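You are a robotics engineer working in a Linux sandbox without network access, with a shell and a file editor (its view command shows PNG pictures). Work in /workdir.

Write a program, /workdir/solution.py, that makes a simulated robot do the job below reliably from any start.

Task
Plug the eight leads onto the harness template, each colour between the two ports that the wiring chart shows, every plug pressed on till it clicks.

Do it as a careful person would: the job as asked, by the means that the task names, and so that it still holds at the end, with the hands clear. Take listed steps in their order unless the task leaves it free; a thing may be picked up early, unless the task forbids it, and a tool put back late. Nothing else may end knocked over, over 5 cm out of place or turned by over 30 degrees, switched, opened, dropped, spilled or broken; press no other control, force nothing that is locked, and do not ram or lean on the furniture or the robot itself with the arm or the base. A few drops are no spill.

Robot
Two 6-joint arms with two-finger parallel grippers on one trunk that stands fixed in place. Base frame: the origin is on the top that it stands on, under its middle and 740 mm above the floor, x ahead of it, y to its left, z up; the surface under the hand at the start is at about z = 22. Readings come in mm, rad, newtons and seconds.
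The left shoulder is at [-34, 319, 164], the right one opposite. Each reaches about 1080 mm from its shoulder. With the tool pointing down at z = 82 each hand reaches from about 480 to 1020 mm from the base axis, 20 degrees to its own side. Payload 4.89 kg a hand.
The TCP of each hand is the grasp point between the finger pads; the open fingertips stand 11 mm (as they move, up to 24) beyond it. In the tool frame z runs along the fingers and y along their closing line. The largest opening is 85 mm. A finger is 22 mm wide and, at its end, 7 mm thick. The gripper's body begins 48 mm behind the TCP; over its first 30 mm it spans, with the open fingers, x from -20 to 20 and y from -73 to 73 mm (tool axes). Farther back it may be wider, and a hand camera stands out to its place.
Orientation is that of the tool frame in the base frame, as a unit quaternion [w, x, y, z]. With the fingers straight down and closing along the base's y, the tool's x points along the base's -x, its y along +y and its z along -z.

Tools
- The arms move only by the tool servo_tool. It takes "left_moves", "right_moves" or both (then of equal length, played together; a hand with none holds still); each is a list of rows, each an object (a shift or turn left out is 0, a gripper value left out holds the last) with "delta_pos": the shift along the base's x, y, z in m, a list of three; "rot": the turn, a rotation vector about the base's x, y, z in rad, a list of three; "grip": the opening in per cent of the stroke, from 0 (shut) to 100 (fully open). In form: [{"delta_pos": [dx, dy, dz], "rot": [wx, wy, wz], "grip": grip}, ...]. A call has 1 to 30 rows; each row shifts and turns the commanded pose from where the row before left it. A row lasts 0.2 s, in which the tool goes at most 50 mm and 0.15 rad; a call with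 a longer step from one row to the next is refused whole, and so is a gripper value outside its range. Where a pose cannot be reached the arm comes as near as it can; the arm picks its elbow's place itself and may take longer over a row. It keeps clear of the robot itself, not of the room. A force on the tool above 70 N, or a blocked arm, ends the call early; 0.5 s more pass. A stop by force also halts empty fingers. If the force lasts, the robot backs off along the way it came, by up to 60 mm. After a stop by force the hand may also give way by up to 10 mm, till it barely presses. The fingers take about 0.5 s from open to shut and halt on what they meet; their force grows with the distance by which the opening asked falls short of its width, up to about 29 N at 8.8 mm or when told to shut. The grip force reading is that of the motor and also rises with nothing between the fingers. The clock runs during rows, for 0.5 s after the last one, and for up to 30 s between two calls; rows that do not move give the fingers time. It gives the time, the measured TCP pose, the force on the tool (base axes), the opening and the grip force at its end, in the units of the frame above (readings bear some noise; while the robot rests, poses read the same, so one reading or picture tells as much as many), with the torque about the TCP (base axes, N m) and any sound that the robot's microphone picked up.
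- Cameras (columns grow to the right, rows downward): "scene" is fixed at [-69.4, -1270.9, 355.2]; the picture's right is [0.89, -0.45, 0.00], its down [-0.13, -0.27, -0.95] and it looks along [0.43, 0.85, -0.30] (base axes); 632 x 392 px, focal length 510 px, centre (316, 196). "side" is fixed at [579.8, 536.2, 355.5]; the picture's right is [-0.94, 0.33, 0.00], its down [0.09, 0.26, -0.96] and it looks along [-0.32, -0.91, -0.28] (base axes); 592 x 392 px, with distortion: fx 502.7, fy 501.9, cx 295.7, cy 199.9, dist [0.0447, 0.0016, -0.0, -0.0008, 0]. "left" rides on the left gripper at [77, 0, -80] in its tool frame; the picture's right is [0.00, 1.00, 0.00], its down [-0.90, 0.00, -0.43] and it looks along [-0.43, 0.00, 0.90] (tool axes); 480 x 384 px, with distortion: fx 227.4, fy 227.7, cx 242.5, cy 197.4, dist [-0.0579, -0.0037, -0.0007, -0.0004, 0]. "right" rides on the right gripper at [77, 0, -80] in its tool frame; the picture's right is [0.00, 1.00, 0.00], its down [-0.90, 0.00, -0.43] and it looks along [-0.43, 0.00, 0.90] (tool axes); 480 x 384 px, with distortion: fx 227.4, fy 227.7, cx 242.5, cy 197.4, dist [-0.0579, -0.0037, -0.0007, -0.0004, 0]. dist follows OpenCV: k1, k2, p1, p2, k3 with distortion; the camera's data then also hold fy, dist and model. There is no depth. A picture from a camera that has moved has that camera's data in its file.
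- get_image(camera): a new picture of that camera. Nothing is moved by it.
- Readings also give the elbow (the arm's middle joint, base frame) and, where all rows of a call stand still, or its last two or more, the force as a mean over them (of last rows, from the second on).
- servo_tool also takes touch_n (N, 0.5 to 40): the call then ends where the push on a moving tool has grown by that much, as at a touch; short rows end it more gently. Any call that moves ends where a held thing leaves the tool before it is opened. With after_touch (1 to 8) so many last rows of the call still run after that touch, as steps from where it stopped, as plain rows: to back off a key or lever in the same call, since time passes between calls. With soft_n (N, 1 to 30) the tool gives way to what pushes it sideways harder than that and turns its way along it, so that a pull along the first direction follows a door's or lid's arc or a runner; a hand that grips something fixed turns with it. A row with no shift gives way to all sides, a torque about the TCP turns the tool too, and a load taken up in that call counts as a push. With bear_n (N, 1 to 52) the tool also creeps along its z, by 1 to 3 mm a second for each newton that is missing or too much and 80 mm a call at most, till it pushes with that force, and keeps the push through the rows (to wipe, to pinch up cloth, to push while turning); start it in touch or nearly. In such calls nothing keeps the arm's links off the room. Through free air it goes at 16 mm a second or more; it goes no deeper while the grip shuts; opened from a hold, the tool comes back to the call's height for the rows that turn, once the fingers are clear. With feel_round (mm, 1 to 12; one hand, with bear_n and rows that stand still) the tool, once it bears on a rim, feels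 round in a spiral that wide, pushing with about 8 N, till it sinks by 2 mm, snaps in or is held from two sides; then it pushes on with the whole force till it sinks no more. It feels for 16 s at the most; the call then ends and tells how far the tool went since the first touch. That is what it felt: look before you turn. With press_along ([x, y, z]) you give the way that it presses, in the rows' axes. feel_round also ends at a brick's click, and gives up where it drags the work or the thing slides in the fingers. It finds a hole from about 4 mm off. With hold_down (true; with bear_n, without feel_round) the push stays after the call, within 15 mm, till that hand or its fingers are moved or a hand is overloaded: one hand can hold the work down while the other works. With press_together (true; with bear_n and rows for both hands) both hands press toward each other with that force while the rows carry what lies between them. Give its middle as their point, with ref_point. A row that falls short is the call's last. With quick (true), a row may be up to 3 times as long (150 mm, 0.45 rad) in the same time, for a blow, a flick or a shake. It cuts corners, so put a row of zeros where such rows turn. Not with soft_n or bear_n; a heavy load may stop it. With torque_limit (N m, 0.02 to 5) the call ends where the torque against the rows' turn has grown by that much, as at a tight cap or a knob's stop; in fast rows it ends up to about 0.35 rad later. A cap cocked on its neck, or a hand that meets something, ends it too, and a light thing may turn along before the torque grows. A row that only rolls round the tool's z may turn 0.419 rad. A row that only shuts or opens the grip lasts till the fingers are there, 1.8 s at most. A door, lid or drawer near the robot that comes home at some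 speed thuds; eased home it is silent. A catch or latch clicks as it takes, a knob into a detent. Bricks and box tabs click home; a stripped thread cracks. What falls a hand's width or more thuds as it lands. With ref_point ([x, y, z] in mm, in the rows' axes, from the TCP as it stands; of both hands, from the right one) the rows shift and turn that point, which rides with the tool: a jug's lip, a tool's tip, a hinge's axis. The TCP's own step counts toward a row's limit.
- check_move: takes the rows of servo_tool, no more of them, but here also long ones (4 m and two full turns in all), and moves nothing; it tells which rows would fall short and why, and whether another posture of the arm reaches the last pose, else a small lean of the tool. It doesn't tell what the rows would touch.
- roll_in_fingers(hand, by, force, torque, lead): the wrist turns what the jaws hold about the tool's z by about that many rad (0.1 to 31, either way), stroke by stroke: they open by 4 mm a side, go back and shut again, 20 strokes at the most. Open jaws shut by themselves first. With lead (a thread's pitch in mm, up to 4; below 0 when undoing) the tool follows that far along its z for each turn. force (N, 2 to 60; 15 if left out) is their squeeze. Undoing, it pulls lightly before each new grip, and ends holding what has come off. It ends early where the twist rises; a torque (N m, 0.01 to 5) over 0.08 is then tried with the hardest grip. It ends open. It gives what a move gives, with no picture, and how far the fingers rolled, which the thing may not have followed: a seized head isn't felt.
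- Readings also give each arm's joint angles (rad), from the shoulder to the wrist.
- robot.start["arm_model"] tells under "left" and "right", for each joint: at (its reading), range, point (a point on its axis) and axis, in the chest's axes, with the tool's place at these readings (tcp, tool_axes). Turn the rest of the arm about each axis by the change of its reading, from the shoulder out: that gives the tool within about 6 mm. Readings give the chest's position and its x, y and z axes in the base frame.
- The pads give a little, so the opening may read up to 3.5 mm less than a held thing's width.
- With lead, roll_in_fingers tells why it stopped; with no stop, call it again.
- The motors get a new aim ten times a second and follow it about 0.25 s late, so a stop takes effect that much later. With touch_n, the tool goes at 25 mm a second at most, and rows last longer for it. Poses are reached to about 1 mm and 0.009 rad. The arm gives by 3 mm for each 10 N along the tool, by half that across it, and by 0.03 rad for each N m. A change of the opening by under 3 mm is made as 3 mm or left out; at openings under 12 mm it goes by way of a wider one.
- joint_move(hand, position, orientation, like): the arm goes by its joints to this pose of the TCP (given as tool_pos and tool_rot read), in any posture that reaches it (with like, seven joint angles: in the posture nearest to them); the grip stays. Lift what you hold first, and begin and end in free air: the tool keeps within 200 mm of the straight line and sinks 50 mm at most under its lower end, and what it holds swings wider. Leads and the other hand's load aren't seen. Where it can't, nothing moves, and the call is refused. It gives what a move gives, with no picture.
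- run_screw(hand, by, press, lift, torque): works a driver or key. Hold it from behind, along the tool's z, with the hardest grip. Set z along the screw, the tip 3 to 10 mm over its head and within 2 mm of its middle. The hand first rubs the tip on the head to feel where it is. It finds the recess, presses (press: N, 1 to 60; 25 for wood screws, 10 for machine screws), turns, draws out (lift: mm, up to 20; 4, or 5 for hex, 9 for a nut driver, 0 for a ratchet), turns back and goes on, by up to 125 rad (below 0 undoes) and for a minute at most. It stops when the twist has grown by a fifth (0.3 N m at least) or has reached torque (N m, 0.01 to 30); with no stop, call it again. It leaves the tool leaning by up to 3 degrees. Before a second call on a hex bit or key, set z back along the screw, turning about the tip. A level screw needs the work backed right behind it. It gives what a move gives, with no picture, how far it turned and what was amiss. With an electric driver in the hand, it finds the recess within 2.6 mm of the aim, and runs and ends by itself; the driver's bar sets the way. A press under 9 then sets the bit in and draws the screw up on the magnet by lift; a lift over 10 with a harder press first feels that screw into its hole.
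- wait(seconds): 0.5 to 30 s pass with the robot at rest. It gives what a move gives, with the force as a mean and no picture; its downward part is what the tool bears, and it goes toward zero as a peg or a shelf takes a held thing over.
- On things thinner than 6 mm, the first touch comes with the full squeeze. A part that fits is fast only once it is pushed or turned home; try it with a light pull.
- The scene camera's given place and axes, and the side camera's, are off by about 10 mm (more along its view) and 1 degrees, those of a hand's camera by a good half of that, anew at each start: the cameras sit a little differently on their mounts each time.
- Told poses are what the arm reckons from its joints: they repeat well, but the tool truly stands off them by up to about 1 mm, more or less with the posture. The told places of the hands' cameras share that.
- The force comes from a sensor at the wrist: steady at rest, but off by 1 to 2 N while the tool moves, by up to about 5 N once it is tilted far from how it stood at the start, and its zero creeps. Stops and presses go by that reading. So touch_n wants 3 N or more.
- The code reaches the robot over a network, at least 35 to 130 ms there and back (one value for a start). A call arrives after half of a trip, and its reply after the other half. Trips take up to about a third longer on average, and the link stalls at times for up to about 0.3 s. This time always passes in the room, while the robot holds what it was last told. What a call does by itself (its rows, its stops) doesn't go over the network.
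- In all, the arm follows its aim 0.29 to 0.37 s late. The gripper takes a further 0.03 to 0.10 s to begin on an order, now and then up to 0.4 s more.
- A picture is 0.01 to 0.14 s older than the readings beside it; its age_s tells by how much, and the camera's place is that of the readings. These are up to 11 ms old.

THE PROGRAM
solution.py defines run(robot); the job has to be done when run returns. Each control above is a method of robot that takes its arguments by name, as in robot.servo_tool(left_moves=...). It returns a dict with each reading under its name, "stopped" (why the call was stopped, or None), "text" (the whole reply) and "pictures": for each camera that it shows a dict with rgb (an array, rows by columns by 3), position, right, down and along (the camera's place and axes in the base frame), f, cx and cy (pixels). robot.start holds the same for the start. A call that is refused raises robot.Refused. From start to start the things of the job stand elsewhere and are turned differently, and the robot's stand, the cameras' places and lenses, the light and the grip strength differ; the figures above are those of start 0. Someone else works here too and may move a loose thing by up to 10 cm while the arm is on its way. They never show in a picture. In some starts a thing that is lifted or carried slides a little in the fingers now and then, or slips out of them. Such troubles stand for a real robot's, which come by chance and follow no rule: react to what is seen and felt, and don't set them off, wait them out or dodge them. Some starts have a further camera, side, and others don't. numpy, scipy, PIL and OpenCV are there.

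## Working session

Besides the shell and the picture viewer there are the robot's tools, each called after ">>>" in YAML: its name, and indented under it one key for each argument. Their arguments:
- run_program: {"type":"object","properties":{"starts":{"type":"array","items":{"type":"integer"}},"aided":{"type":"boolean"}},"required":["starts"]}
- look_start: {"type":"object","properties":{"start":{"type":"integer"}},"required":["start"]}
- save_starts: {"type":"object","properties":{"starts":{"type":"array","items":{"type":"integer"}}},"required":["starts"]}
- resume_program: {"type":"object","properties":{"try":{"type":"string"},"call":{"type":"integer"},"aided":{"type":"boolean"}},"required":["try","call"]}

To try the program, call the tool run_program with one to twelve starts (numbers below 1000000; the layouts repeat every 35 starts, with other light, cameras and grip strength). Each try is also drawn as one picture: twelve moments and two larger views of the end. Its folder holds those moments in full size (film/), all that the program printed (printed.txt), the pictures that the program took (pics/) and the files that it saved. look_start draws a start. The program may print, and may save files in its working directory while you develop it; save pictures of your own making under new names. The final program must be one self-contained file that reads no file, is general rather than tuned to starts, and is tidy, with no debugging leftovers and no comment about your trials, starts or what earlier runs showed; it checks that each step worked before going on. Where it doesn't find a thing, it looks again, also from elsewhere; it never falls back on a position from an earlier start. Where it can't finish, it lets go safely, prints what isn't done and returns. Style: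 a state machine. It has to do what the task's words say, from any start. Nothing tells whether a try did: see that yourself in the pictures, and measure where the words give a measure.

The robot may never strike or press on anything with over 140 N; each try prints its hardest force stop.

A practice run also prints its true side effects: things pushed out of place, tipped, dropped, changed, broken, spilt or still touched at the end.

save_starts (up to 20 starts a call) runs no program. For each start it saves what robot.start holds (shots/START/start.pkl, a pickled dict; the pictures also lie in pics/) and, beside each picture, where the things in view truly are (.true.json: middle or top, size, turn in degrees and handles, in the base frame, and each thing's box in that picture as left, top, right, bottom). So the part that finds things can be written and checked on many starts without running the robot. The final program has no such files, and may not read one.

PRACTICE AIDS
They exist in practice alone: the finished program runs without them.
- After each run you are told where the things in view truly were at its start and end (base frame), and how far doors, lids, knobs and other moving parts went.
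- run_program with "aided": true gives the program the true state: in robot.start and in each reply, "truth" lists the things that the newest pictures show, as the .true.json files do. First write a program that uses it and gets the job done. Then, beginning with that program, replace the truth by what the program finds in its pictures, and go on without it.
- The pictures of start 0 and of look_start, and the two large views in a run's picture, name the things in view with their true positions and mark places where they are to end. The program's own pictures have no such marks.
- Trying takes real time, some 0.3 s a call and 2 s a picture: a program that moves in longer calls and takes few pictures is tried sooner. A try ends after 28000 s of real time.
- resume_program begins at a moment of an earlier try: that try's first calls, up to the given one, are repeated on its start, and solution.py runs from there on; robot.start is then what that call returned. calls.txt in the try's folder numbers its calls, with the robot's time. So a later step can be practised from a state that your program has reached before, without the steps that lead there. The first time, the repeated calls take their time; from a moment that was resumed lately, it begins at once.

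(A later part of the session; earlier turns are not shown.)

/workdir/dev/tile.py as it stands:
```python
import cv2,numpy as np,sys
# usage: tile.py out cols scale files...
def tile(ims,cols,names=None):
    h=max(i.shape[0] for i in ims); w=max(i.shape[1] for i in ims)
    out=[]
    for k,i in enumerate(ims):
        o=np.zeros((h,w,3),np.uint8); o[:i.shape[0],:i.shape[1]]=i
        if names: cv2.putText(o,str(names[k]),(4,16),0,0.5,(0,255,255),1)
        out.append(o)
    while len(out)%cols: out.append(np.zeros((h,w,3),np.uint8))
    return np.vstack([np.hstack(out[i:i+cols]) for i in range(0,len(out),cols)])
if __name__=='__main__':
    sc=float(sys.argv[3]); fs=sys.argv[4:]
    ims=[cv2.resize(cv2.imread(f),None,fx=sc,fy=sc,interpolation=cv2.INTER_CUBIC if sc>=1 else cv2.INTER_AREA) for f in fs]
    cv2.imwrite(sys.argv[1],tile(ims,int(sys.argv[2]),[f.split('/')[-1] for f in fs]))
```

View /workdir/runs/040_start399/film.png

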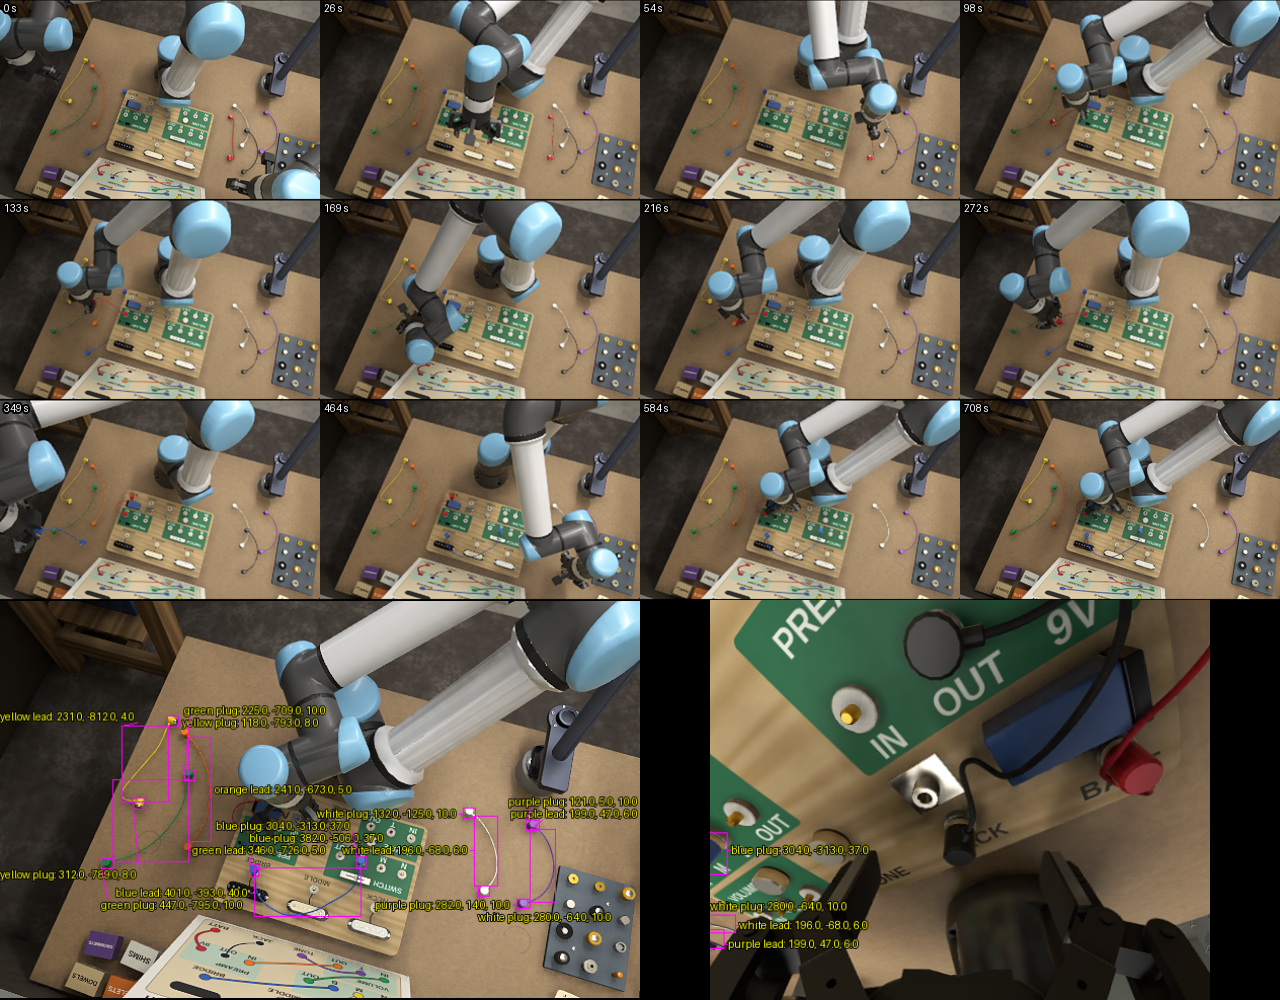

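```bash
cd /workdir; sed -n 256,290p runs/040_start399/calls.txt; head -3 runs/040_start399/calls.txt; cat dev/stub.py; cat dev/fv.py | head -60
```

```text
256 519.1 s get_image
257 521.7 s servo_tool
258 521.7 s get_image
259 526.8 s servo_tool
260 528.9 s servo_tool
261 529.9 s servo_tool
262 532.2 s servo_tool
263 535.6 s servo_tool
264 538.3 s servo_tool
265 540.6 s servo_tool
266 542.6 s servo_tool
267 544.9 s servo_tool
268 546.9 s servo_tool
269 550.7 s servo_tool
270 552.0 s servo_tool
271 553.7 s servo_tool
272 570.5 s servo_tool
273 572.0 s servo_tool
274 573.0 s servo_tool
275 584.1 s servo_tool
276 585.2 s servo_tool
277 586.2 s servo_tool
278 587.3 s servo_tool
279 588.1 s servo_tool
280 589.2 s servo_tool
281 590.0 s servo_tool
282 591.1 s servo_tool
283 592.0 s servo_tool
284 593.0 s servo_tool
285 593.9 s servo_tool
286 594.9 s servo_tool
287 595.8 s servo_tool
288 596.9 s servo_tool
289 597.7 s servo_tool
290 598.8 s servo_tool
1 2.9 s servo_tool
2 5.6 s servo_tool
3 5.6 s get_image
import os; os.environ['OMP_NUM_THREADS']=os.environ['OPENBLAS_NUM_THREADS']='1'
import sys; sys.path.insert(0,'/workdir/dev')
import core, harness
run=harness.guarded(core.run)
import sys,cv2,glob,os,json,numpy as np
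from tile import tile
def pics(run):
    d='../runs/'+run; calls=[l.split() for l in open(d+'/calls.txt')]
    g=[(int(c[0]),float(c[1])) for c in calls if c[3]=='get_image']
    f=sorted((x for x in glob.glob(d+'/pics/*_right.png') if int(os.path.basename(x).split('_')[0])>0),key=lambda x:int(os.path.basename(x).split('_')[0]))
    return [(n,t,x) for (n,t),x in zip(g,f)],calls
if __name__=='__main__':
    ims=[]
    for a in sys.argv[1:]:
        run,ns=a.split(':'); P,calls=pics(run)
        if ns=='list':
            last=0; out=''
            for n,t,x in P:
                p=json.load(open(x[:-3]+'json'))['position']
                out+=(f'\n+{n-last-1} | ' if n-last>2 else '')+f'{n}@{t:.0f}({p[0]:.0f},{p[1]:.0f},{p[2]:.0f}) '; last=n
            print('\n'.join(l[:200] for l in out.splitlines())); continue
        for n in ns.split(','):
            n,t,x=next((p for p in P if p[0]>=int(n)),P[-1]); im=cv2.imread(x)
            cv2.putText(im,f'{run[4:]} {n} {t:.0f}s',(3,14),0,0.5,(0,255,255),1); ims.append(im)
    if ims: cv2.imwrite('a.png',tile(ims,3))
```

```bash
cd /workdir/dev; export PYTHONPATH=$PYTHONPATH:.; python fv.py 040_start32:list | cut -c1-170 | tail -42; cat ../runs/040_start32/printed.txt
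```

```text
+2 | 3@6(323,-390,366) 5@8(369,-386,266) 7@11(377,-492,218) 9@14(411,-384,223) 11@18(390,-257,218) 13@21(477,-296,221) 15@26(488,-384,400) 17@29(419,-479,232) 19@31(314,-
+15 | 61@115(242,-698,202) 63@117(312,-656,176) 65@119(199,-656,145) 67@120(253,-776,144) 
+17 | 85@165(423,-87,202) 87@170(326,-44,200) 89@171(347,-37,176) 91@173(242,84,176) 93@175(259,-76,175) 
+14 | 108@228(328,-669,201) 110@230(319,-728,176) 112@232(415,-650,176) 114@233(249,-626,176) 
+6 | 121@250(330,-652,200) 123@254(299,-567,176) 125@255(267,-649,146) 127@257(384,-711,176) 
+16 | 144@297(301,-686,199) 146@299(263,-765,176) 148@302(378,-724,176) 150@304(232,-645,176) 
+16 | 167@341(271,-674,199) 169@343(191,-698,176) 171@344(303,-751,175) 173@346(254,-592,177) 
+18 | 192@396(425,-88,200) 194@398(426,-108,176) 196@399(369,-30,177) 198@401(258,-124,176) 
+14 | 213@451(395,-68,201) 215@453(376,1,176) 217@455(345,-81,145) 219@456(473,-108,145) 
+13 | 233@485(414,-69,200) 235@487(474,-7,176) 237@489(336,-48,176) 239@491(495,-101,176) 
+14 | 254@527(448,-92,197) 256@529(370,-86,176) 258@530(456,-157,145) 260@532(490,-32,145) 
+14 | 275@571(264,-786,200) 277@573(321,-684,230) 279@575(277,-687,177) 281@576(221,-620,144) 283@578(110,-690,177) 
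+15 | 299@642(278,-673,200) 301@644(362,-663,176) 303@645(268,-604,145) 305@647(225,-714,145) 
+25 | 331@717(264,-786,200) 
+2 | 334@726(230,-146,201) 336@729(194,-189,176) 338@731(229,-70,177) 340@733(80,-142,176) 
+14 | 355@786(204,-105,200) 357@788(167,-65,176) 359@790(250,-209,176) 361@791(262,-64,176) 
+12 | 374@833(264,-786,200) 376@836(309,-681,270) 378@838(246,-671,161) 380@839(153,-607,177) 382@841(60,-719,176) 
+14 | 397@908(482,-75,200) 399@910(368,-145,161) 401@913(550,-82,177) 403@915(476,-35,145) 
+17 | 421@980(289,-745,200) 423@981(313,-754,176) 425@983(463,-745,145) 427@985(420,-680,145) 429@988(287,-714,161) 431@989(185,-680,145) 433@991(123,-780,144) 
+15 | 449@1051(434,-75,200) 451@1053(418,-479,233) 453@1056(314,-480,232) 455@1058(313,-294,233) 457@1059(419,-294,232) 459@1065(366,-195,176) 461@1067(453,-51,176) 463@1
+3 | 495@1113(418,-479,233) 497@1115(313,-480,231) 499@1117(313,-294,233) 501@1119(418,-293,232) 503@1124(491,-61,266) 505@1126(370,-71,271) 507@1128(221,-72,271) 509@113
+3 | 533@1164(264,-789,200) 535@1166(278,-799,176) 537@1167(429,-789,145) 539@1169(386,-724,146) 541@1172(270,-757,161) 543@1173(171,-720,144) 545@1175(106,-820,145) 
+15 | 561@1237(440,-80,200) 563@1239(348,-114,177) 565@1242(511,-155,176) 567@1243(473,-74,146) 
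+6 | 574@1260(427,-125,201) 576@1262(360,-72,176) 578@1263(390,-181,145) 580@1265(474,-74,145) 
+5 | 586@1276(423,-129,200) 588@1278(471,-51,176) 590@1280(353,-92,176) 592@1282(441,-209,177) 
+5 | 598@1292(423,-128,200) 600@1293(469,-51,177) 602@1295(353,-94,176) 604@1297(442,-208,176) 
+5 | 610@1306(424,-128,201) 612@1308(469,-51,176) 614@1310(352,-93,176) 616@1312(442,-208,176) 
+14 | 631@1346(451,-71,200) 633@1347(386,-126,178) 635@1349(519,-67,147) 637@1351(413,-16,146) 
+14 | 652@1389(296,-70,199) 654@1394(418,-479,232) 656@1396(313,-480,233) 658@1399(313,-293,232) 660@1400(418,-294,232) 662@1405(376,-155,162) 664@1407(362,-50,146) 666@1
+13 | 692@1453(267,-124,200) 694@1454(315,-104,175) 696@1456(220,-87,177) 698@1458(204,-229,176) 
+16 | 715@1499(232,-128,199) 717@1505(419,-480,233) 719@1507(314,-479,233) 721@1509(313,-294,233) 723@1511(419,-294,232) 725@1518(313,-178,177) 727@1519(238,-55,176) 729@
+18 | 748@1571(390,-119,200) 750@1574(418,-480,232) 752@1576(314,-479,233) 754@1578(313,-294,232) 756@1580(419,-293,232) 758@1586(490,-62,267) 760@1587(371,-72,271) 762@1
+2 | 779@1614(418,-478,234) 781@1616(314,-480,232) 783@1618(312,-294,233) 785@1620(418,-293,232) 
+3 | 789@1626(418,-480,232) 791@1628(314,-480,233) 793@1631(313,-294,233) 795@1632(418,-293,232) 797@1638(489,-61,266) 799@1640(370,-72,271) 801@1642(222,-73,271) 803@164
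+2 | 818@1667(419,-480,233) 820@1669(314,-479,233) 822@1671(314,-294,233) 824@1673(419,-293,232) 
+3 | 828@1679(419,-479,233) 830@1681(313,-479,232) 832@1684(313,-294,232) 834@1685(419,-293,232) 836@1691(490,-61,267) 838@1693(371,-72,271) 840@1694(221,-72,271) 842@169
+2 | 857@1719(418,-479,233) 859@1722(314,-480,233) 861@1724(313,-294,233) 863@1726(418,-293,232) 
+3 | 867@1732(419,-480,232) 869@1734(313,-480,233) 871@1736(314,-295,233) 873@1738(418,-293,232) 875@1744(490,-61,266) 877@1745(372,-73,271) 879@1747(221,-71,271) 881@175
+2 | 896@1772(419,-480,234) 898@1774(313,-480,233) 900@1776(313,-294,232) 902@1778(419,-293,232) 
Not done: the green plug at switch out.
```

View /workdir/runs/040_start32/film.png

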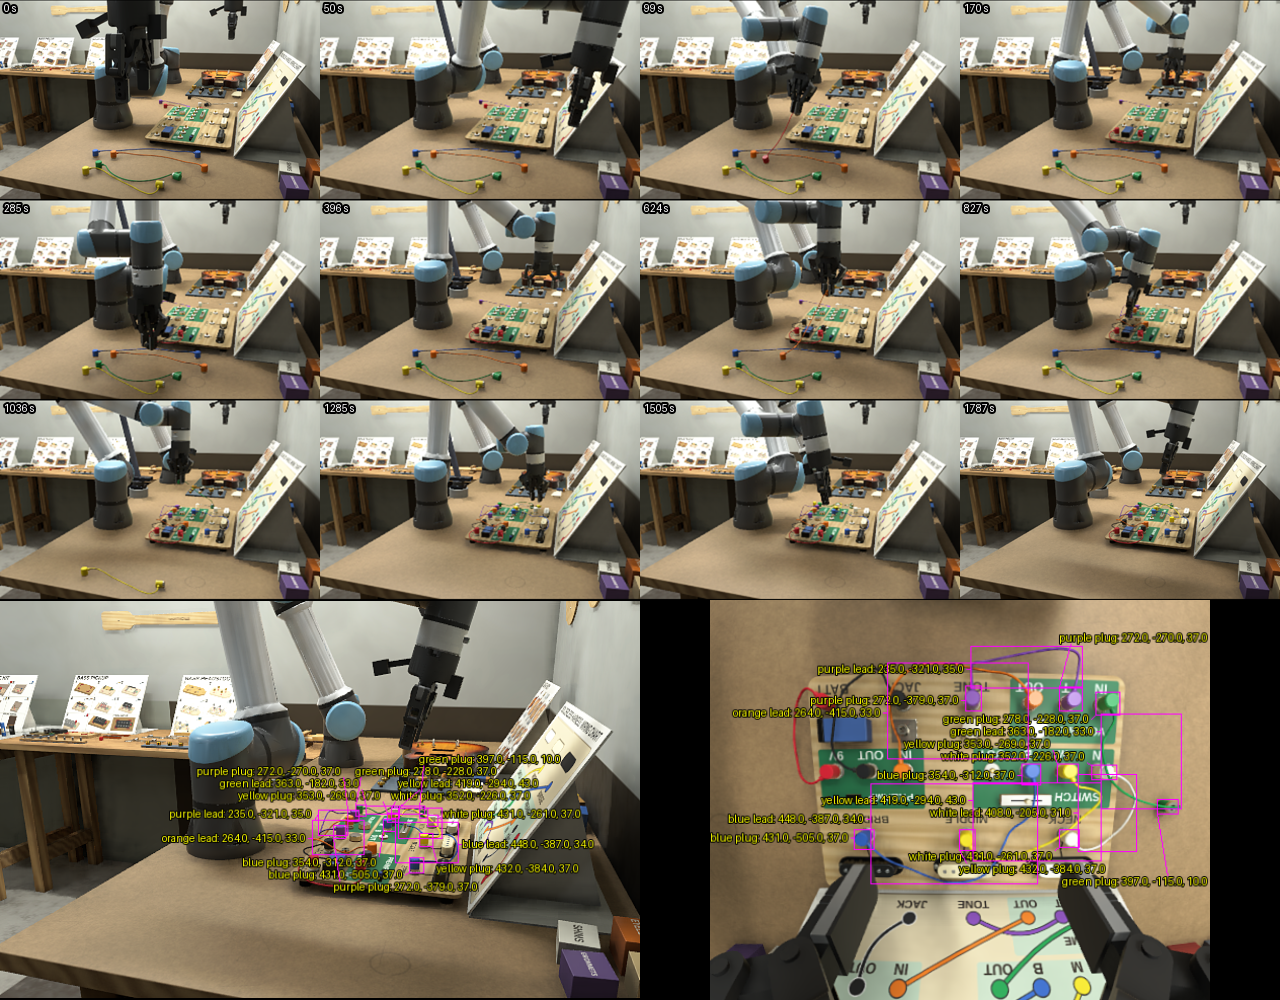

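```bash
cd /workdir/dev; cat parts/p6_plan.py
```

```text
# ---------------------------------------------------------------- grasps

@dataclass
class Grasp:
    """A hold on a plug, and how the plug then sits in the hand."""
    pose: np.ndarray
    opening: float
    mouth: np.ndarray   # from the fingertips, in tool axes; of a loose hold, the point that is set on the bench
    pitch: float        # at which the held plug is upright; of a loose hold, at which it is put down
    stub: float         # the stub's heading from the yaw, at that pitch
    cost: float
    cover: float = 0.0  # the length of the body between the pads; 0 of a loose hold
    lean: float = 0.0   # of a pinch on its end, by how much the plug still leans when it is put down

    @property
    def firm(self):
        return self.cover >= 10.5

    @property
    def tipping(self):
        """How far the hand drags a leaning plug's top, with its rim on the bench, to tip it upright."""
        lean = np.radians(self.lean)
        return (HEIGHT - 2) * np.sin(lean) + COLLAR_RADIUS * (1 - np.cos(lean)) + 2.3 * (lean > 0)

    def over(self, place, yaw):
        """The pose that holds the plug upright with its mouth at that place."""
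        return np.r_[place - tool_axes([0, 0, 0, yaw, self.pitch]) @ self.mouth, yaw, self.pitch]

    def stub_at(self, poses):
        """The end of the held plug's stub, and its direction, at these poses."""
        upright, axes = tool_axes([0, 0, 0, 0, self.pitch]), tool_axes(poses)
        way = axes @ (level(self.stub) @ upright)
        return poses[..., :3] + axes @ (self.mouth + STUB_HEIGHT * upright[2]) + STUB_REACH * way, way


def hold_across(plug, yaw, pitch):
    """The grasp at that yaw and pitch whose pads cover most of the body, or None."""
    axes = tool_axes([0, 0, 0, yaw, pitch])
    axis, stub = plug.axis @ axes, plug.stub @ axes
    axis = unit(axis * [1, 0, 1])
    middles = np.stack(np.meshgrid(np.arange(-12, 12.1, 0.5), 0, np.arange(-12, 8.1, 0.5)), -1).reshape(-1, 3)
    corners = np.array([[-FINGER_HALF_WIDTH, 0, 0], [FINGER_HALF_WIDTH, 0, 0]]) - middles[:, None]
    lying, in_the_way = plug.tilt > 60, abs(stub[1]) > 0.7
    if lying and abs(stub[1]) > 0.45:
        return None
    fits = plug.middle[2] + (corners @ axes[2]).min(1) >= (1.5 if lying else 4.5)
    fits &= BODY_MIDDLE + (corners @ axis).min(1) >= (1.0 if lying else 4.0)
    if in_the_way:
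        fits &= middles[:, 2] + axis[2] * (STUB_HEIGHT - BODY_MIDDLE) >= STUB_RADIUS + 0.2
    line = middles[:, None] + axis * (np.arange(COLLAR_HEIGHT + 0.5, HEIGHT) - BODY_MIDDLE)[:, None]
    covered = ramp(np.minimum(-line[..., 2], FINGER_HALF_WIDTH - abs(line[..., 0])), 0, 3).sum(1)
    covered = np.where(fits, covered - 0.01 * abs(middles[:, 0]), 0)
    if covered.max() < 2.5:
        return None
    middle = middles[covered.argmax()]
    upright = np.degrees(np.arctan2(axis[0], -axis[2]))
    stub = tool_axes([0, 0, 0, 0, upright]) @ stub
    askew = np.degrees(np.arcsin(min(abs(stub[1]), 1)))
    if not in_the_way:
        stub[1] = np.clip(stub[1], -0.45 * abs(stub[0]), 0.45 * abs(stub[0]))
    cost = (14 - covered.max()) / 5 + (upright / 30) ** 2 + (min(askew, 45) / 25) ** 2
    return Grasp(np.r_[plug.middle - axes @ middle, yaw, pitch], 30.0 + 6 * (askew > 30), middle - axis * BODY_MIDDLE,
                 upright, heading(stub), cost, covered.max())


def across_grasps(hand, plug):
    """The grasps across a plug's body that the arm and the room allow, and from which it can be turned upright."""
    if plug.tilt < 25:
        yaws = heading(plug.stub) + np.array([0, -20, 20, -40, 40, -65, 65, 90])
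        leans = (0, -15, 15, -30, 25, 35, 45)
    else:
        yaws, leans = heading(plug.axis) + np.array([0, -10, 10]), (-35, -30, -25, -15, 0, 15, 30, 45, 50, 55, 60)
    grasps = []
    for yaw, lean in itertools.product(hand.nearest_turn(plug.middle, np.r_[yaws, yaws + 180]), leans):
        pitch = lean + np.degrees(np.arctan2(plug.axis @ level(yaw), plug.axis[2]))
        grasp = hold_across(plug, yaw, pitch) if -41 < pitch < 66 else None
        if grasp:
            grasp.cost += (plug.axis @ level(yaw + 90) / 0.15) ** 2 * (plug.tilt >= 25)
            grasp.cost += 4 * ramp(pitch, 35, 50) * (not grasp.firm)
            grasps.append(grasp)
    return with_room(hand, grasps)


def end_pinches(hand, plug):
    """Holds on the top end of a lying plug, clear of its stub, in which it can be tipped upright on the bench."""
    yaw, pitch = hand.nearest_turn(plug.middle, heading(plug.axis) + 180), max(90 - plug.tilt, 0) / 2 - 6
    axes, grasps = tool_axes([0, 0, 0, yaw, pitch]), []
    edge = plug.at(STUB_HEIGHT + (STUB_RADIUS + 0.5) / np.sin(np.radians(pitch + plug.tilt)))
    tip = np.r_[edge[:2], max(edge[2] - 1, RADIUS)] + FINGER_HALF_WIDTH * axes[:, 0] + 3.7 * axes[:, 2]
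    for lean in (18, 26, 34):
        final = pitch + plug.tilt - lean
        final_axes = tool_axes([0, 0, 0, yaw, final])
        turned = final_axes @ axes.T @ plug.axes
        foot = (plug.middle - tip) @ axes + lowest_point(np.zeros(3), turned) * final_axes[2]
        grasps.append(Grasp(np.r_[tip, yaw, pitch], 30.0, foot, final, heading(turned[:, 0]) - yaw,
                            cost=(lean / 22) ** 2, cover=4.0, lean=lean))
    return with_room(hand, grasps, narrowings=(0, 6, 9))


def toppling_grasps(hand, plug):
    """Holds on the top of a standing plug, in which it is turned about its stub and put down on its side."""
    grasps, pitches = [], ((45, -35), (-30, 50), (30, -40), (-15, 60))
    for turn, (pitch, final) in itertools.product((90, -90, 65, -65, 115, -115), pitches):
        yaw = hand.nearest_turn(plug.middle, heading(plug.stub) + turn)
        hold = hold_across(plug, yaw, pitch)
        if hold:
            cost = abs(abs(turn) - 90) / 12 + (80 - abs(final - pitch)) / 10
            grasps.append(turning_grasp(plug, hold.pose, final, 30.0, cost))
            grasps[-1].cover = 4.0
    return with_room(hand, grasps)


def turning_grasp(plug, pose, final, opening, cost):
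    """The grasp at that pose, from which the plug is put down at the final pitch."""
    axes, final_axes = tool_axes(pose), tool_axes(np.r_[pose[:4], final])
    turned, middle = final_axes @ axes.T @ plug.axes, (plug.middle - pose[:3]) @ axes
    corner = FINGER_HALF_WIDTH * abs(np.sin(np.radians(final)))
    height = max(-lowest_point(np.zeros(3), turned), middle @ final_axes[2] + corner + 2)
    stub = -turned[:, 2] if plug.tilt > 120 else turned[:, 0]
    return Grasp(pose, opening, middle - height * final_axes[2], final, heading(stub) - pose[3], cost)


def with_room(hand, grasps, narrowings=(0, 6)):
    """Those grasps that the hand can come down to and shut in, dearer where it is tight."""
    kept = []
    shut = hand.margin([grasp.pose for grasp in grasps], 2 * RADIUS, skip=("pins",)) if grasps else []
    for grasp in itertools.compress(grasps, np.greater_equal(shut, 0)):
        for narrower in narrowings:
            room = hand.margin([grasp.pose, shifted(grasp.pose, 40 * UP)], grasp.opening - narrower).min()
            if room > 0.5:
                grasp.opening -= narrower
                grasp.cost += narrower / 6 + 2 * ramp(room, 5, 0)
                kept.append(grasp)
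                break
    return sorted(kept, key=lambda g: g.cost)


def loose_grasps(hand, plug, floor=0.0):
    """Grasps that will lift a plug though not turn it upright. One on its head is put down with its stub up."""
    grasps, on_head, lying = [], plug.tilt > 120, 60 < plug.tilt < 120
    for turn, pitch in itertools.product(range(0, 360, 30 if lying else 20), (0, -20, 20, -35, 35)):
        yaw = hand.nearest_turn(plug.middle, heading(plug.axis) + turn)
        final = np.clip(pitch - 90 * on_head * np.sign(plug.stub @ level(yaw)), -40, 60)
        corner = FINGER_HALF_WIDTH * abs(np.sin(np.radians(pitch)))
        cost = 4 * (plug.stub @ level(yaw + 90)) ** 2 + (9 - abs(final - pitch) / 10 if on_head else (pitch / 20) ** 2)
        cost += 3 * (lying and turn % 90 > 0)
        for aside in (0, -6, 6, -9, 9):
            tip = np.r_[plug.middle[:2], floor + max(3.2 + 0.8 * corner, 2 + corner)] + aside * level(yaw)
            grasps.append(turning_grasp(plug, np.r_[tip, yaw, pitch], final, 36.0, cost + (aside / 5) ** 2))
    return with_room(hand, grasps)


# ---------------------------------------------------------------- leads

def arc_headings(chord, length, side):
    """A cord's heading all along it, if it bows in an arc to the left (1) or the right (-1) of its chord."""
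    half = brentq(lambda a: np.sin(a) / a - min(np.linalg.norm(chord) / length, 0.99), 0.01, np.pi)
    return heading(chord) + side * np.degrees(half) * np.linspace(1, -1, 40)


def arc(start, end, length, side):
    return start + np.cumsum(level(arc_headings(end - start, length, side)), 0) * length / 40


def lost_in_bend(angle):
    """By how much a cord reaches less far if it has to bend by that much where it leaves its plug."""
    bend = np.radians(abs(wrap(angle)))
    return STUB_REACH * (1 - np.cos(bend)) + 9 * (bend - np.sin(bend))


@dataclass
class Lead:
    colour: str
    ports: dict                                  # name -> place of the pin's foot
    seated: dict = field(default_factory=dict)   # name -> heading of the plug's stub
    side: int = 1                                # the cord is to bow left (1) or right of the way between the ports
    buried: float = 0.0                          # above 0 once another cord was seen to lie across it
    kinked: float = 0.0                          # the length that kinks take from it, raised when it gets taut
    hooked: bool = False                         # whether the cord runs behind a foot of the template
    toppled: bool = False                        # whether the plug that is to be drawn round that foot lies on its side
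    tugs: int = 0                                # how often it was pulled at for that
    moves: int = 0                               # how often its next plug was set aside
    setbacks: int = 0
    lost: int = 0                                # how often in a row none of its plugs was found
    failures: list = field(default_factory=list)  # the poses of grasps that came to nothing
    shunned: np.ndarray = None                   # the place of a plug by which the lead would not come free

    @property
    def span(self):
        first, second = self.ports.values()
        return second - first

    @property
    def length(self):
        return np.linalg.norm(self.span) + SLACK - self.kinked

    @property
    def free_ports(self):
        return [name for name in self.ports if name not in self.seated]

    @property
    def anchor(self):
        return self.ports[next(iter(self.seated))] + UP * STUB_HEIGHT

    @property
    def anchor_stub(self):
        return next(iter(self.seated.values()))

    def reach(self, toward):
        """How far from the seated plug the other one gets in that heading, if its own stub points back."""
        return self.length - lost_in_bend(toward - self.anchor_stub)

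    def reaches(self, place):
        return not self.seated or np.linalg.norm(place - self.anchor) < self.length + self.kinked + 25

    def shuns(self, place):
        return self.shunned is not None and np.linalg.norm((place - self.shunned)[:2]) < 25

    def warily(self, grasps):
        """The grasps, best first, made dearer where they are like one that failed."""
        for grasp in grasps:
            grasp.cost += 6 * sum((abs(grasp.pose - pose) < (15, 15, 15, 25, 18)).all() for pose in self.failures)
        return sorted(grasps, key=lambda grasp: grasp.cost)

    def bow(self, side):
        return arc(*self.ports.values(), self.length, side)

    def stub_wish(self, port):
        """The heading that the stub at that port should have for the cord to bow as planned."""
        first, *_, last = arc_headings(self.span, self.length, 0.85 * self.side)
        return first if port == next(iter(self.ports)) else last + 180

    def turn_wish(self, plug, place, stub):
        """How far to turn the second plug on its way to that place and stub heading so that the cord gets no twist."""
        def bend(place, stub):
            chord = heading(place - self.anchor)
            return wrap(chord - self.anchor_stub) + wrap(stub + 180 - chord)
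        return bend(place, stub) - bend(plug.middle, heading(plug.stub))

    def slack(self, grasp, poses):
        """The length of cord to spare between the seated plug and the held one."""
        fixed = level(self.anchor_stub)
        end, held = grasp.stub_at(poses)
        chord = end - self.anchor - STUB_REACH * fixed
        bends = np.arccos(np.clip([unit(chord) @ fixed, -(unit(chord) * held).sum(-1)], -1, 1))
        return self.length - 2 * STUB_REACH - np.linalg.norm(chord, axis=-1) - 9 * (bends - np.sin(bends)).sum(0)


@dataclass
class Plan:
    """What to do with a plug: bring it to a place with that yaw, and there seat it at a port or put it down."""
    plug: Plug
    grasp: Grasp
    cost: float
    place: np.ndarray
    yaw: float
    port: str = None
    stretch: bool = False     # whether the cord is pulled straight first
    thread: bool = False      # whether the lead's other plug is drawn through under the template first
    spot: np.ndarray = None   # where the lead's other plug is to rest till its turn
    way: list = None          # the way on which it is set there

    @property
    def pose(self):
        return self.grasp.over(self.place, self.yaw)


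def plan_seating(hand, lead, plug, grasps, port):
    """The best of these grasps for seating a plug at a port, with the yaw there, or None."""
    place, wish, best = lead.ports[port], lead.stub_wish(port), None
    astray = np.array([0, -12, 12, -25, 25, -40, 40, -55, 55, -75, 75, -100, 100, -130, 130, 180])
    for grasp in grasps:
        if best and grasp.cost > best.cost:
            break
        yaws = hand.nearest_turn(place, wish + astray - grasp.stub)
        poses = [grasp.over(place + UP * height, yaw) for height in (2, HOVER, 110) for yaw in yaws]
        room = hand.margin(poses, RELEASE, skip=("pins",)).reshape(3, -1).min(0)
        costs = grasp.cost + np.minimum((astray / 35) ** 2, abs(astray) / 20) + 2 * ramp(room, 8, 0)
        costs += 2 * ramp(hand.leeway(poses[:len(yaws)], PUSH), 3, -3)
        if lead.seated:
            twist = abs(yaws - astray - grasp.pose[3] - lead.turn_wish(plug, place, wish))
            costs += 4 * ramp(twist, 150, 300)
        costs[room < 1.5] = np.inf
        if costs.min() < (best.cost if best else np.inf):
            best = Plan(plug, grasp, costs.min(), place, yaws[costs.argmin()], port)
    return best


def spot_costs(hand, elbow_room, spots):
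    """How ill suited these places on the bench are for putting a plug down and taking it up again."""
    room = hand.room
    from_base = np.linalg.norm((spots - hand.arm.shoulder)[..., :2], axis=-1)
    solid = room.gap(spots + UP * 20, skip=set(room.layers) - {"clutter"})
    return (5 * ramp(elbow_room[room.cells(spots)], 36, 0) ** 2 + 14 * ramp(room.beside("board", spots), 70, 0) ** 2
            + 14 * ramp(solid, 110, 0) ** 2 + 14 * ramp(room.beside("edge", spots), 70, 0) ** 2
            + 8 * ramp(from_base, 340, 200) ** 2)


def best_apart(spots, costs, count, gap):
    """(cost, spot) of the cheapest spots that lie that far apart."""
    spots, costs, best = spots.reshape(-1, 3), costs.flatten(), []
    for _ in range(count):
        best.append((costs.min(), spots[costs.argmin()]))
        costs[np.linalg.norm(spots - best[-1][1], axis=1) < gap] += 1000
    return best


def resting_spots(hand, elbow_room, lead, place, wish):
    """(cost, spot) of places where the second plug may rest, best in the wished heading from the first one's place."""
    turns, shares = np.meshgrid(np.arange(-180, 180, 4.0), np.arange(0.55, 0.88, 0.04))
    ways = level(wish + turns)
    spots = place * [1, 1, 0] + ways * (shares * (lead.length - lost_in_bend(turns)))[..., None]
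    costs = sum(spot_costs(hand, elbow_room, spots + ways * by) for by in (0, DRAG)) * 0.6
    return best_apart(spots, costs + (turns / 70) ** 2 + 5 * (0.87 - shares), 8, 28)


def plan_lay_out(hand, elbow_room, lead, plan):
    """Adds to a first plug's plan how the hanging one is set down and dragged upright; tells whether it can be."""
    grasp, length, hover = plan.grasp, lead.length, shifted(plan.pose, UP * HOVER)
    stations = [(OVERHANG - DRAG, length + 60), (OVERHANG - DRAG, length - 18),
                (0.36 * length - DRAG, 0.93 * length - 12), (0.57 * length - 0.7 * DRAG, 0.82 * length - 9),
                (0.75 * length - 0.3 * DRAG, 0.66 * length - 6), (0.87 * length, 0.5 * length - 3)]
    choices = itertools.product(resting_spots(hand, elbow_room, lead, plan.place, plan.yaw + grasp.stub),
                                ((1, 0), (0.8, 0.5), (0.5, 2), (0, 4)), ((6, 0), (5, 0.3), (3, 1.5)))
    options = [(a + b + c, spot, share, last) for (a, spot), (share, b), (last, c) in choices]
    for cost, spot, share, last in sorted(options, key=lambda option: option[0]):
        yaw = plan.yaw + share * wrap(heading(spot - plan.place) - plan.yaw - grasp.stub)
        way = [grasp.over(spot - level(yaw + grasp.stub) * back + UP * height, yaw) for back, height in stations[:last]]
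        way += [np.r_[hover[:2], max(0.4 * length, hover[2]), hover[3:]], hover]
        if hand.margin(way, RELEASE).min() > 1 and hand.margin(hand.steps(way, 100), RELEASE).min() > 1:
            plan.cost, plan.spot, plan.way = plan.cost + cost, spot, way
            return True
    return False


def plan_drawing(hand, lead, plug, other):
    """The way on which the held plug draws its cord out from under the template; empty if it lies clear of it."""
    room, chord = hand.room, (plug.middle - other) * [1, 1, 0]
    side = np.sign(wrap(heading(plug.stub) - heading(-chord)))
    lies = np.vstack([arc(plug.middle, other, lead.length, side), np.linspace(plug.middle, other)])
    if room.beside("board", lies).min() > 6:
        return []
    along = np.arange(15, lead.length, 5.0)
    for turn in sorted(np.arange(-120, 121, 6.0), key=abs):
        line = other + along[:, None] * level(heading(chord) + turn)
        if (room.beside("board", line) < np.minimum(0.3 * along, 30)).any():
            continue
        share = np.linspace(0, 1, 7)[1:]
        radii = np.linalg.norm(chord) + share ** 3 * (lead.length - 8 - np.linalg.norm(chord))
        shifts = radii[:, None] * level(heading(chord) + share * turn) - chord
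        way = [shifted(hand.pose, shift) for shift in shifts]
        if hand.margin(hand.steps([hand.pose] + way, 100), RELEASE, skip=("loose",)).min() > 1:
            return way
    return []


def plan_tug(hand, lead):
    """The way on which the held plug pulls its cord away from the template, low over the bench."""
    ways = level(np.arange(0, 360, 10.0))
    out = ways[hand.room.beside("board", hand.pose[:3] + 100 * ways).argmax()]
    low = np.r_[hand.pose[:2], 55, hand.pose[3:]]
    far = lead.length + 30 - hand.room.beside("board", low)
    way = np.array([shifted(low, by * out) for by in np.arange(0, max(far, 60), 10)])
    return way[:np.argmax(np.r_[hand.margin(way, RELEASE) < 2, True])]


def plan_peeling(hand, grasp, other, high):
    """The way on which the held plug rises over the other one, till the lead hangs free."""
    peeled = np.r_[other[:2] + OVERHANG * unit((hand.pose[:3] - other)[:2]), high[2], hand.pose[3], grasp.pitch]
    midway = (hand.pose + peeled) / 2 + 0.3 * (peeled - hand.pose) * [-0.6, -0.6, 0, 0, 0]
    if hand.margin(hand.steps([hand.pose, midway, peeled], 100)[2:], RELEASE).min() > 2:
        return [midway, peeled]
    return hand.route(high, RELEASE, high[2], over_board=high[2] - 40)[:1]


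def way_round(hand, board, points):
    """A way by these points of the template's frame, as far as it is clear.

    The fingers close along the cord's pull, which would else draw the plug out from between them.
    """
    options = np.array([*itertools.product((0, 20, 40, 60), [0.0], (0, 25), range(-90, 91, 15), (5, 20, 35, 45))])
    way, source = [hand.pose], on_board(board, np.add(FOOT, (-15, 50, 0)))
    for point in on_board(board, points):
        poses = options + np.r_[point, 0, 0]
        costs = abs(abs(wrap(poses[:, 3] - heading(source - point))) - 90) + 4 * options[:, 0] + 2 * options[:, 2]
        costs += 1.5 * abs(poses[:, 4] - 30) + (poses[:, 3] - way[-1][3]) ** 2 / 80 + (poses[:, 3] / 10) ** 2
        clear = hand.margin(poses, RELEASE) > 14
        way += itertools.islice((pose for pose in poses[clear][costs[clear].argsort()]
                                 if hand.margin(hand.steps([way[-1], pose], 100), RELEASE).min() > 1), 1)
    if len(way) <= max(len(points) - 1, 1):
        raise Stuck("no clear way")
    return way[1:]


def best_setting(hand, elbow_room, lead, plug, grasp, spots, costs, cord):
    """The best plan to put a plug down on one of these spots, with its stub toward a point of its cord, or None."""
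    costs = costs + spot_costs(hand, elbow_room, spots) + 6 * ramp(hand.room.beside("loose", spots), 35, 5)
    best, turns = None, np.arange(-135, 136, 15.0)
    for cost, spot in best_apart(spots, costs + 1000 * (hand.room.beside("board", spots) < 15), 14, 17):
        if best and grasp.cost + cost > best.cost:
            break
        stub = heading(cord - spot)
        yaws = hand.nearest_turn(spot, stub + turns - grasp.stub)
        poses = np.array([grasp.over(spot, yaw) for yaw in yaws])
        room = np.min([hand.margin(poses + np.pad(by * level(yaws) + UP * height, ((0, 0), (0, 2))), RELEASE)
                       for by, height in ((0, 1), (grasp.tipping, 1), (0, STRETCH_HEIGHT))], 0)
        costs = grasp.cost + cost + (turns / 35) ** 2 + 2 * ramp(room, 10, 3) + 1000 * (room < 3)
        if lead.seated:
            costs += 6 * ramp(abs(yaws - turns - grasp.pose[3] - lead.turn_wish(plug, spot, stub)), 150, 300)
            costs += 1000 * (lead.slack(grasp, poses) < -5)
        else:
            costs += ((yaws - grasp.pose[3]) / 120) ** 2
        if costs.min() < (best.cost if best else 1000):
            best = Plan(plug, grasp, costs.min(), spot, yaws[costs.argmin()])
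    return best


def plan_setting(hand, elbow_room, lead, plug, grasp, near, cord):
    """The plan to put a plug down near a place, or None."""
    spots = (near * [1, 1, 0] + box_grid((-180, 181, -180, 181), 9.0)).reshape(-1, 3)
    costs = np.linalg.norm((spots - near)[:, :2], axis=1) / 30
    if not grasp.cover or plug.tilt < 25:
        costs += 10 * ramp(np.linalg.norm((spots - plug.middle)[:, :2], axis=1), 60, 25)
    if lead.seated:
        spare = lead.reach(heading(spots - lead.anchor)) - np.linalg.norm(spots - lead.anchor, axis=1)
        costs += 8 * ramp(spare, 40, 5) + 1000 * (spare < 5)
    return best_setting(hand, elbow_room, lead, plug, grasp, spots, costs, lead.anchor if lead.seated else cord)


def plan_near_foot(hand, elbow_room, lead, plug, families, foot, spots, costs):
    """The best plan to put a hooked lead's plug on one of these spots, by families of (penalty, grasps), or None."""
    plans = []
    for penalty, grasps in families:
        for grasp in lead.warily(grasps)[:4]:
            grasp.cost += penalty
            plans.append(best_setting(hand, elbow_room, lead, plug, grasp, spots, costs, foot))
    return min(filter(None, plans), key=lambda plan: plan.cost, default=None)


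def plan_toppling(hand, elbow_room, lead, plug, board, other):
    """The plan to lay a plug on its side where its cord can draw it past the template's foot, or to move it there."""
    foot = on_board(board, FOOT) * [1, 1, 0]
    shares, turns = np.meshgrid(np.arange(0.72, 1.01, 0.04), np.arange(-48, -11, 3.0))
    reach = np.clip(lead.length - 25 - np.linalg.norm(other - foot), 150, 200)
    spots, costs = foot + reach * shares[..., None] * level(board[3] + turns), 10 * (1 - shares) + abs(turns + 28) / 10
    families = [(0, toppling_grasps(hand, plug) if plug.tilt < 25 else []), (9, across_grasps(hand, plug)),
                (14, loose_grasps(hand, plug))]
    return plan_near_foot(hand, elbow_room, lead, plug, families, foot + 100 * level(board[3] + 90), spots, costs)


def plan_threading(hand, elbow_room, lead, plug, board):
    """The plan to draw the lead's other plug under the template by this one, and put it down off the corner."""
    foot = on_board(board, FOOT) * [1, 1, 0]
    radii, turns = np.meshgrid(np.arange(110, 191, 10.0), np.arange(-165, -107, 4.0))
    families = [(0, [grasp for grasp in across_grasps(hand, plug) if grasp.cover > 7]), (6, loose_grasps(hand, plug))]
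    spots = foot + radii[..., None] * level(board[3] + turns)
    plan = plan_near_foot(hand, elbow_room, lead, plug, families, foot, spots, 0 * radii)
    if plan:
        plan.thread = True
        plan.cost += 30 * (not lead.toppled) + 10 * ramp(hand.room.beside("board", plug.middle), 25, 10)
    return plan


def plan_stretching(hand, elbow_room, lead, plug, grasp):
    """The plan to pull a second plug's cord straight and put the plug down at the end of it, or None."""
    headings, plans = heading(plug.middle - lead.anchor) + np.arange(-180, 180, 4.0), []
    for aside in (0, 45, 75):
        reach = lead.reach(headings) - lost_in_bend(aside)
        spots = lead.anchor * [1, 1, 0] + level(headings) * (reach - EASE)[:, None]
        lines = np.linspace(lead.anchor, spots + UP * (STRETCH_HEIGHT + STUB_HEIGHT), 50)[6:]
        clear = hand.room.gap(lines, skip=("board", "loose", "edge")).min(0)
        costs = 3 * ramp(clear, 4, -3) + (wrap(headings - headings[45]) / 60) ** 2 + (aside / 60) ** 2
        plans.append(best_setting(hand, elbow_room, lead, plug, grasp, spots, costs, lead.anchor))
    plan = min(filter(None, plans), key=lambda plan: plan.cost, default=None)
    if plan:
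        plan.stretch = True
    return plan


def plan_swing(hand, lead, grasp, goal):
    """A way for the second plug to a pose, on which the cord is neither taut nor trailing."""
    share, ways = np.linspace(0, 1, 15)[:, None], []
    hump = np.minimum(1, 4 * np.minimum(share, 1 - share))
    outward = unit(((hand.pose + goal)[:3] / 2 - hand.arm.shoulder) * [1, 1, 0])
    heights = np.arange(max(goal[2], 65), 340, 4.0)
    for lean, out, late in itertools.product((None, 0, 20), (0, 35, -35, 70), (1, 2, 0.5)):
        way = hand.pose + (goal - hand.pose) * share
        way[:, :3] += hump * out * outward
        way[:, 3:4] = hand.pose[3] + (goal[3] - hand.pose[3]) * share ** late
        if lean is not None:
            way[:, 4:] += hump * (lean - way[:, 4:])
        slack = lead.slack(grasp, (way * [1, 1, 0, 1, 1])[:, None] + heights[:, None] * [0, 0, 1, 0, 0])
        way[:, 2] = heights[np.maximum((slack > 42).sum(1) - 1, 0)]
        way = list(way[1:]) + [goal]
        poses = hand.steps([hand.pose] + way, 60, 25)[1:]
        if hand.margin(poses, RELEASE).min() > 1.5:
            ways.append((lead.slack(grasp, poses[4:]).min(), way))
            if ways[-1][0] > 0:
                break
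    if not ways:
        return hand.route(goal, RELEASE, 85, over_board=65)
    return max(ways, key=lambda option: option[0])[1]
```

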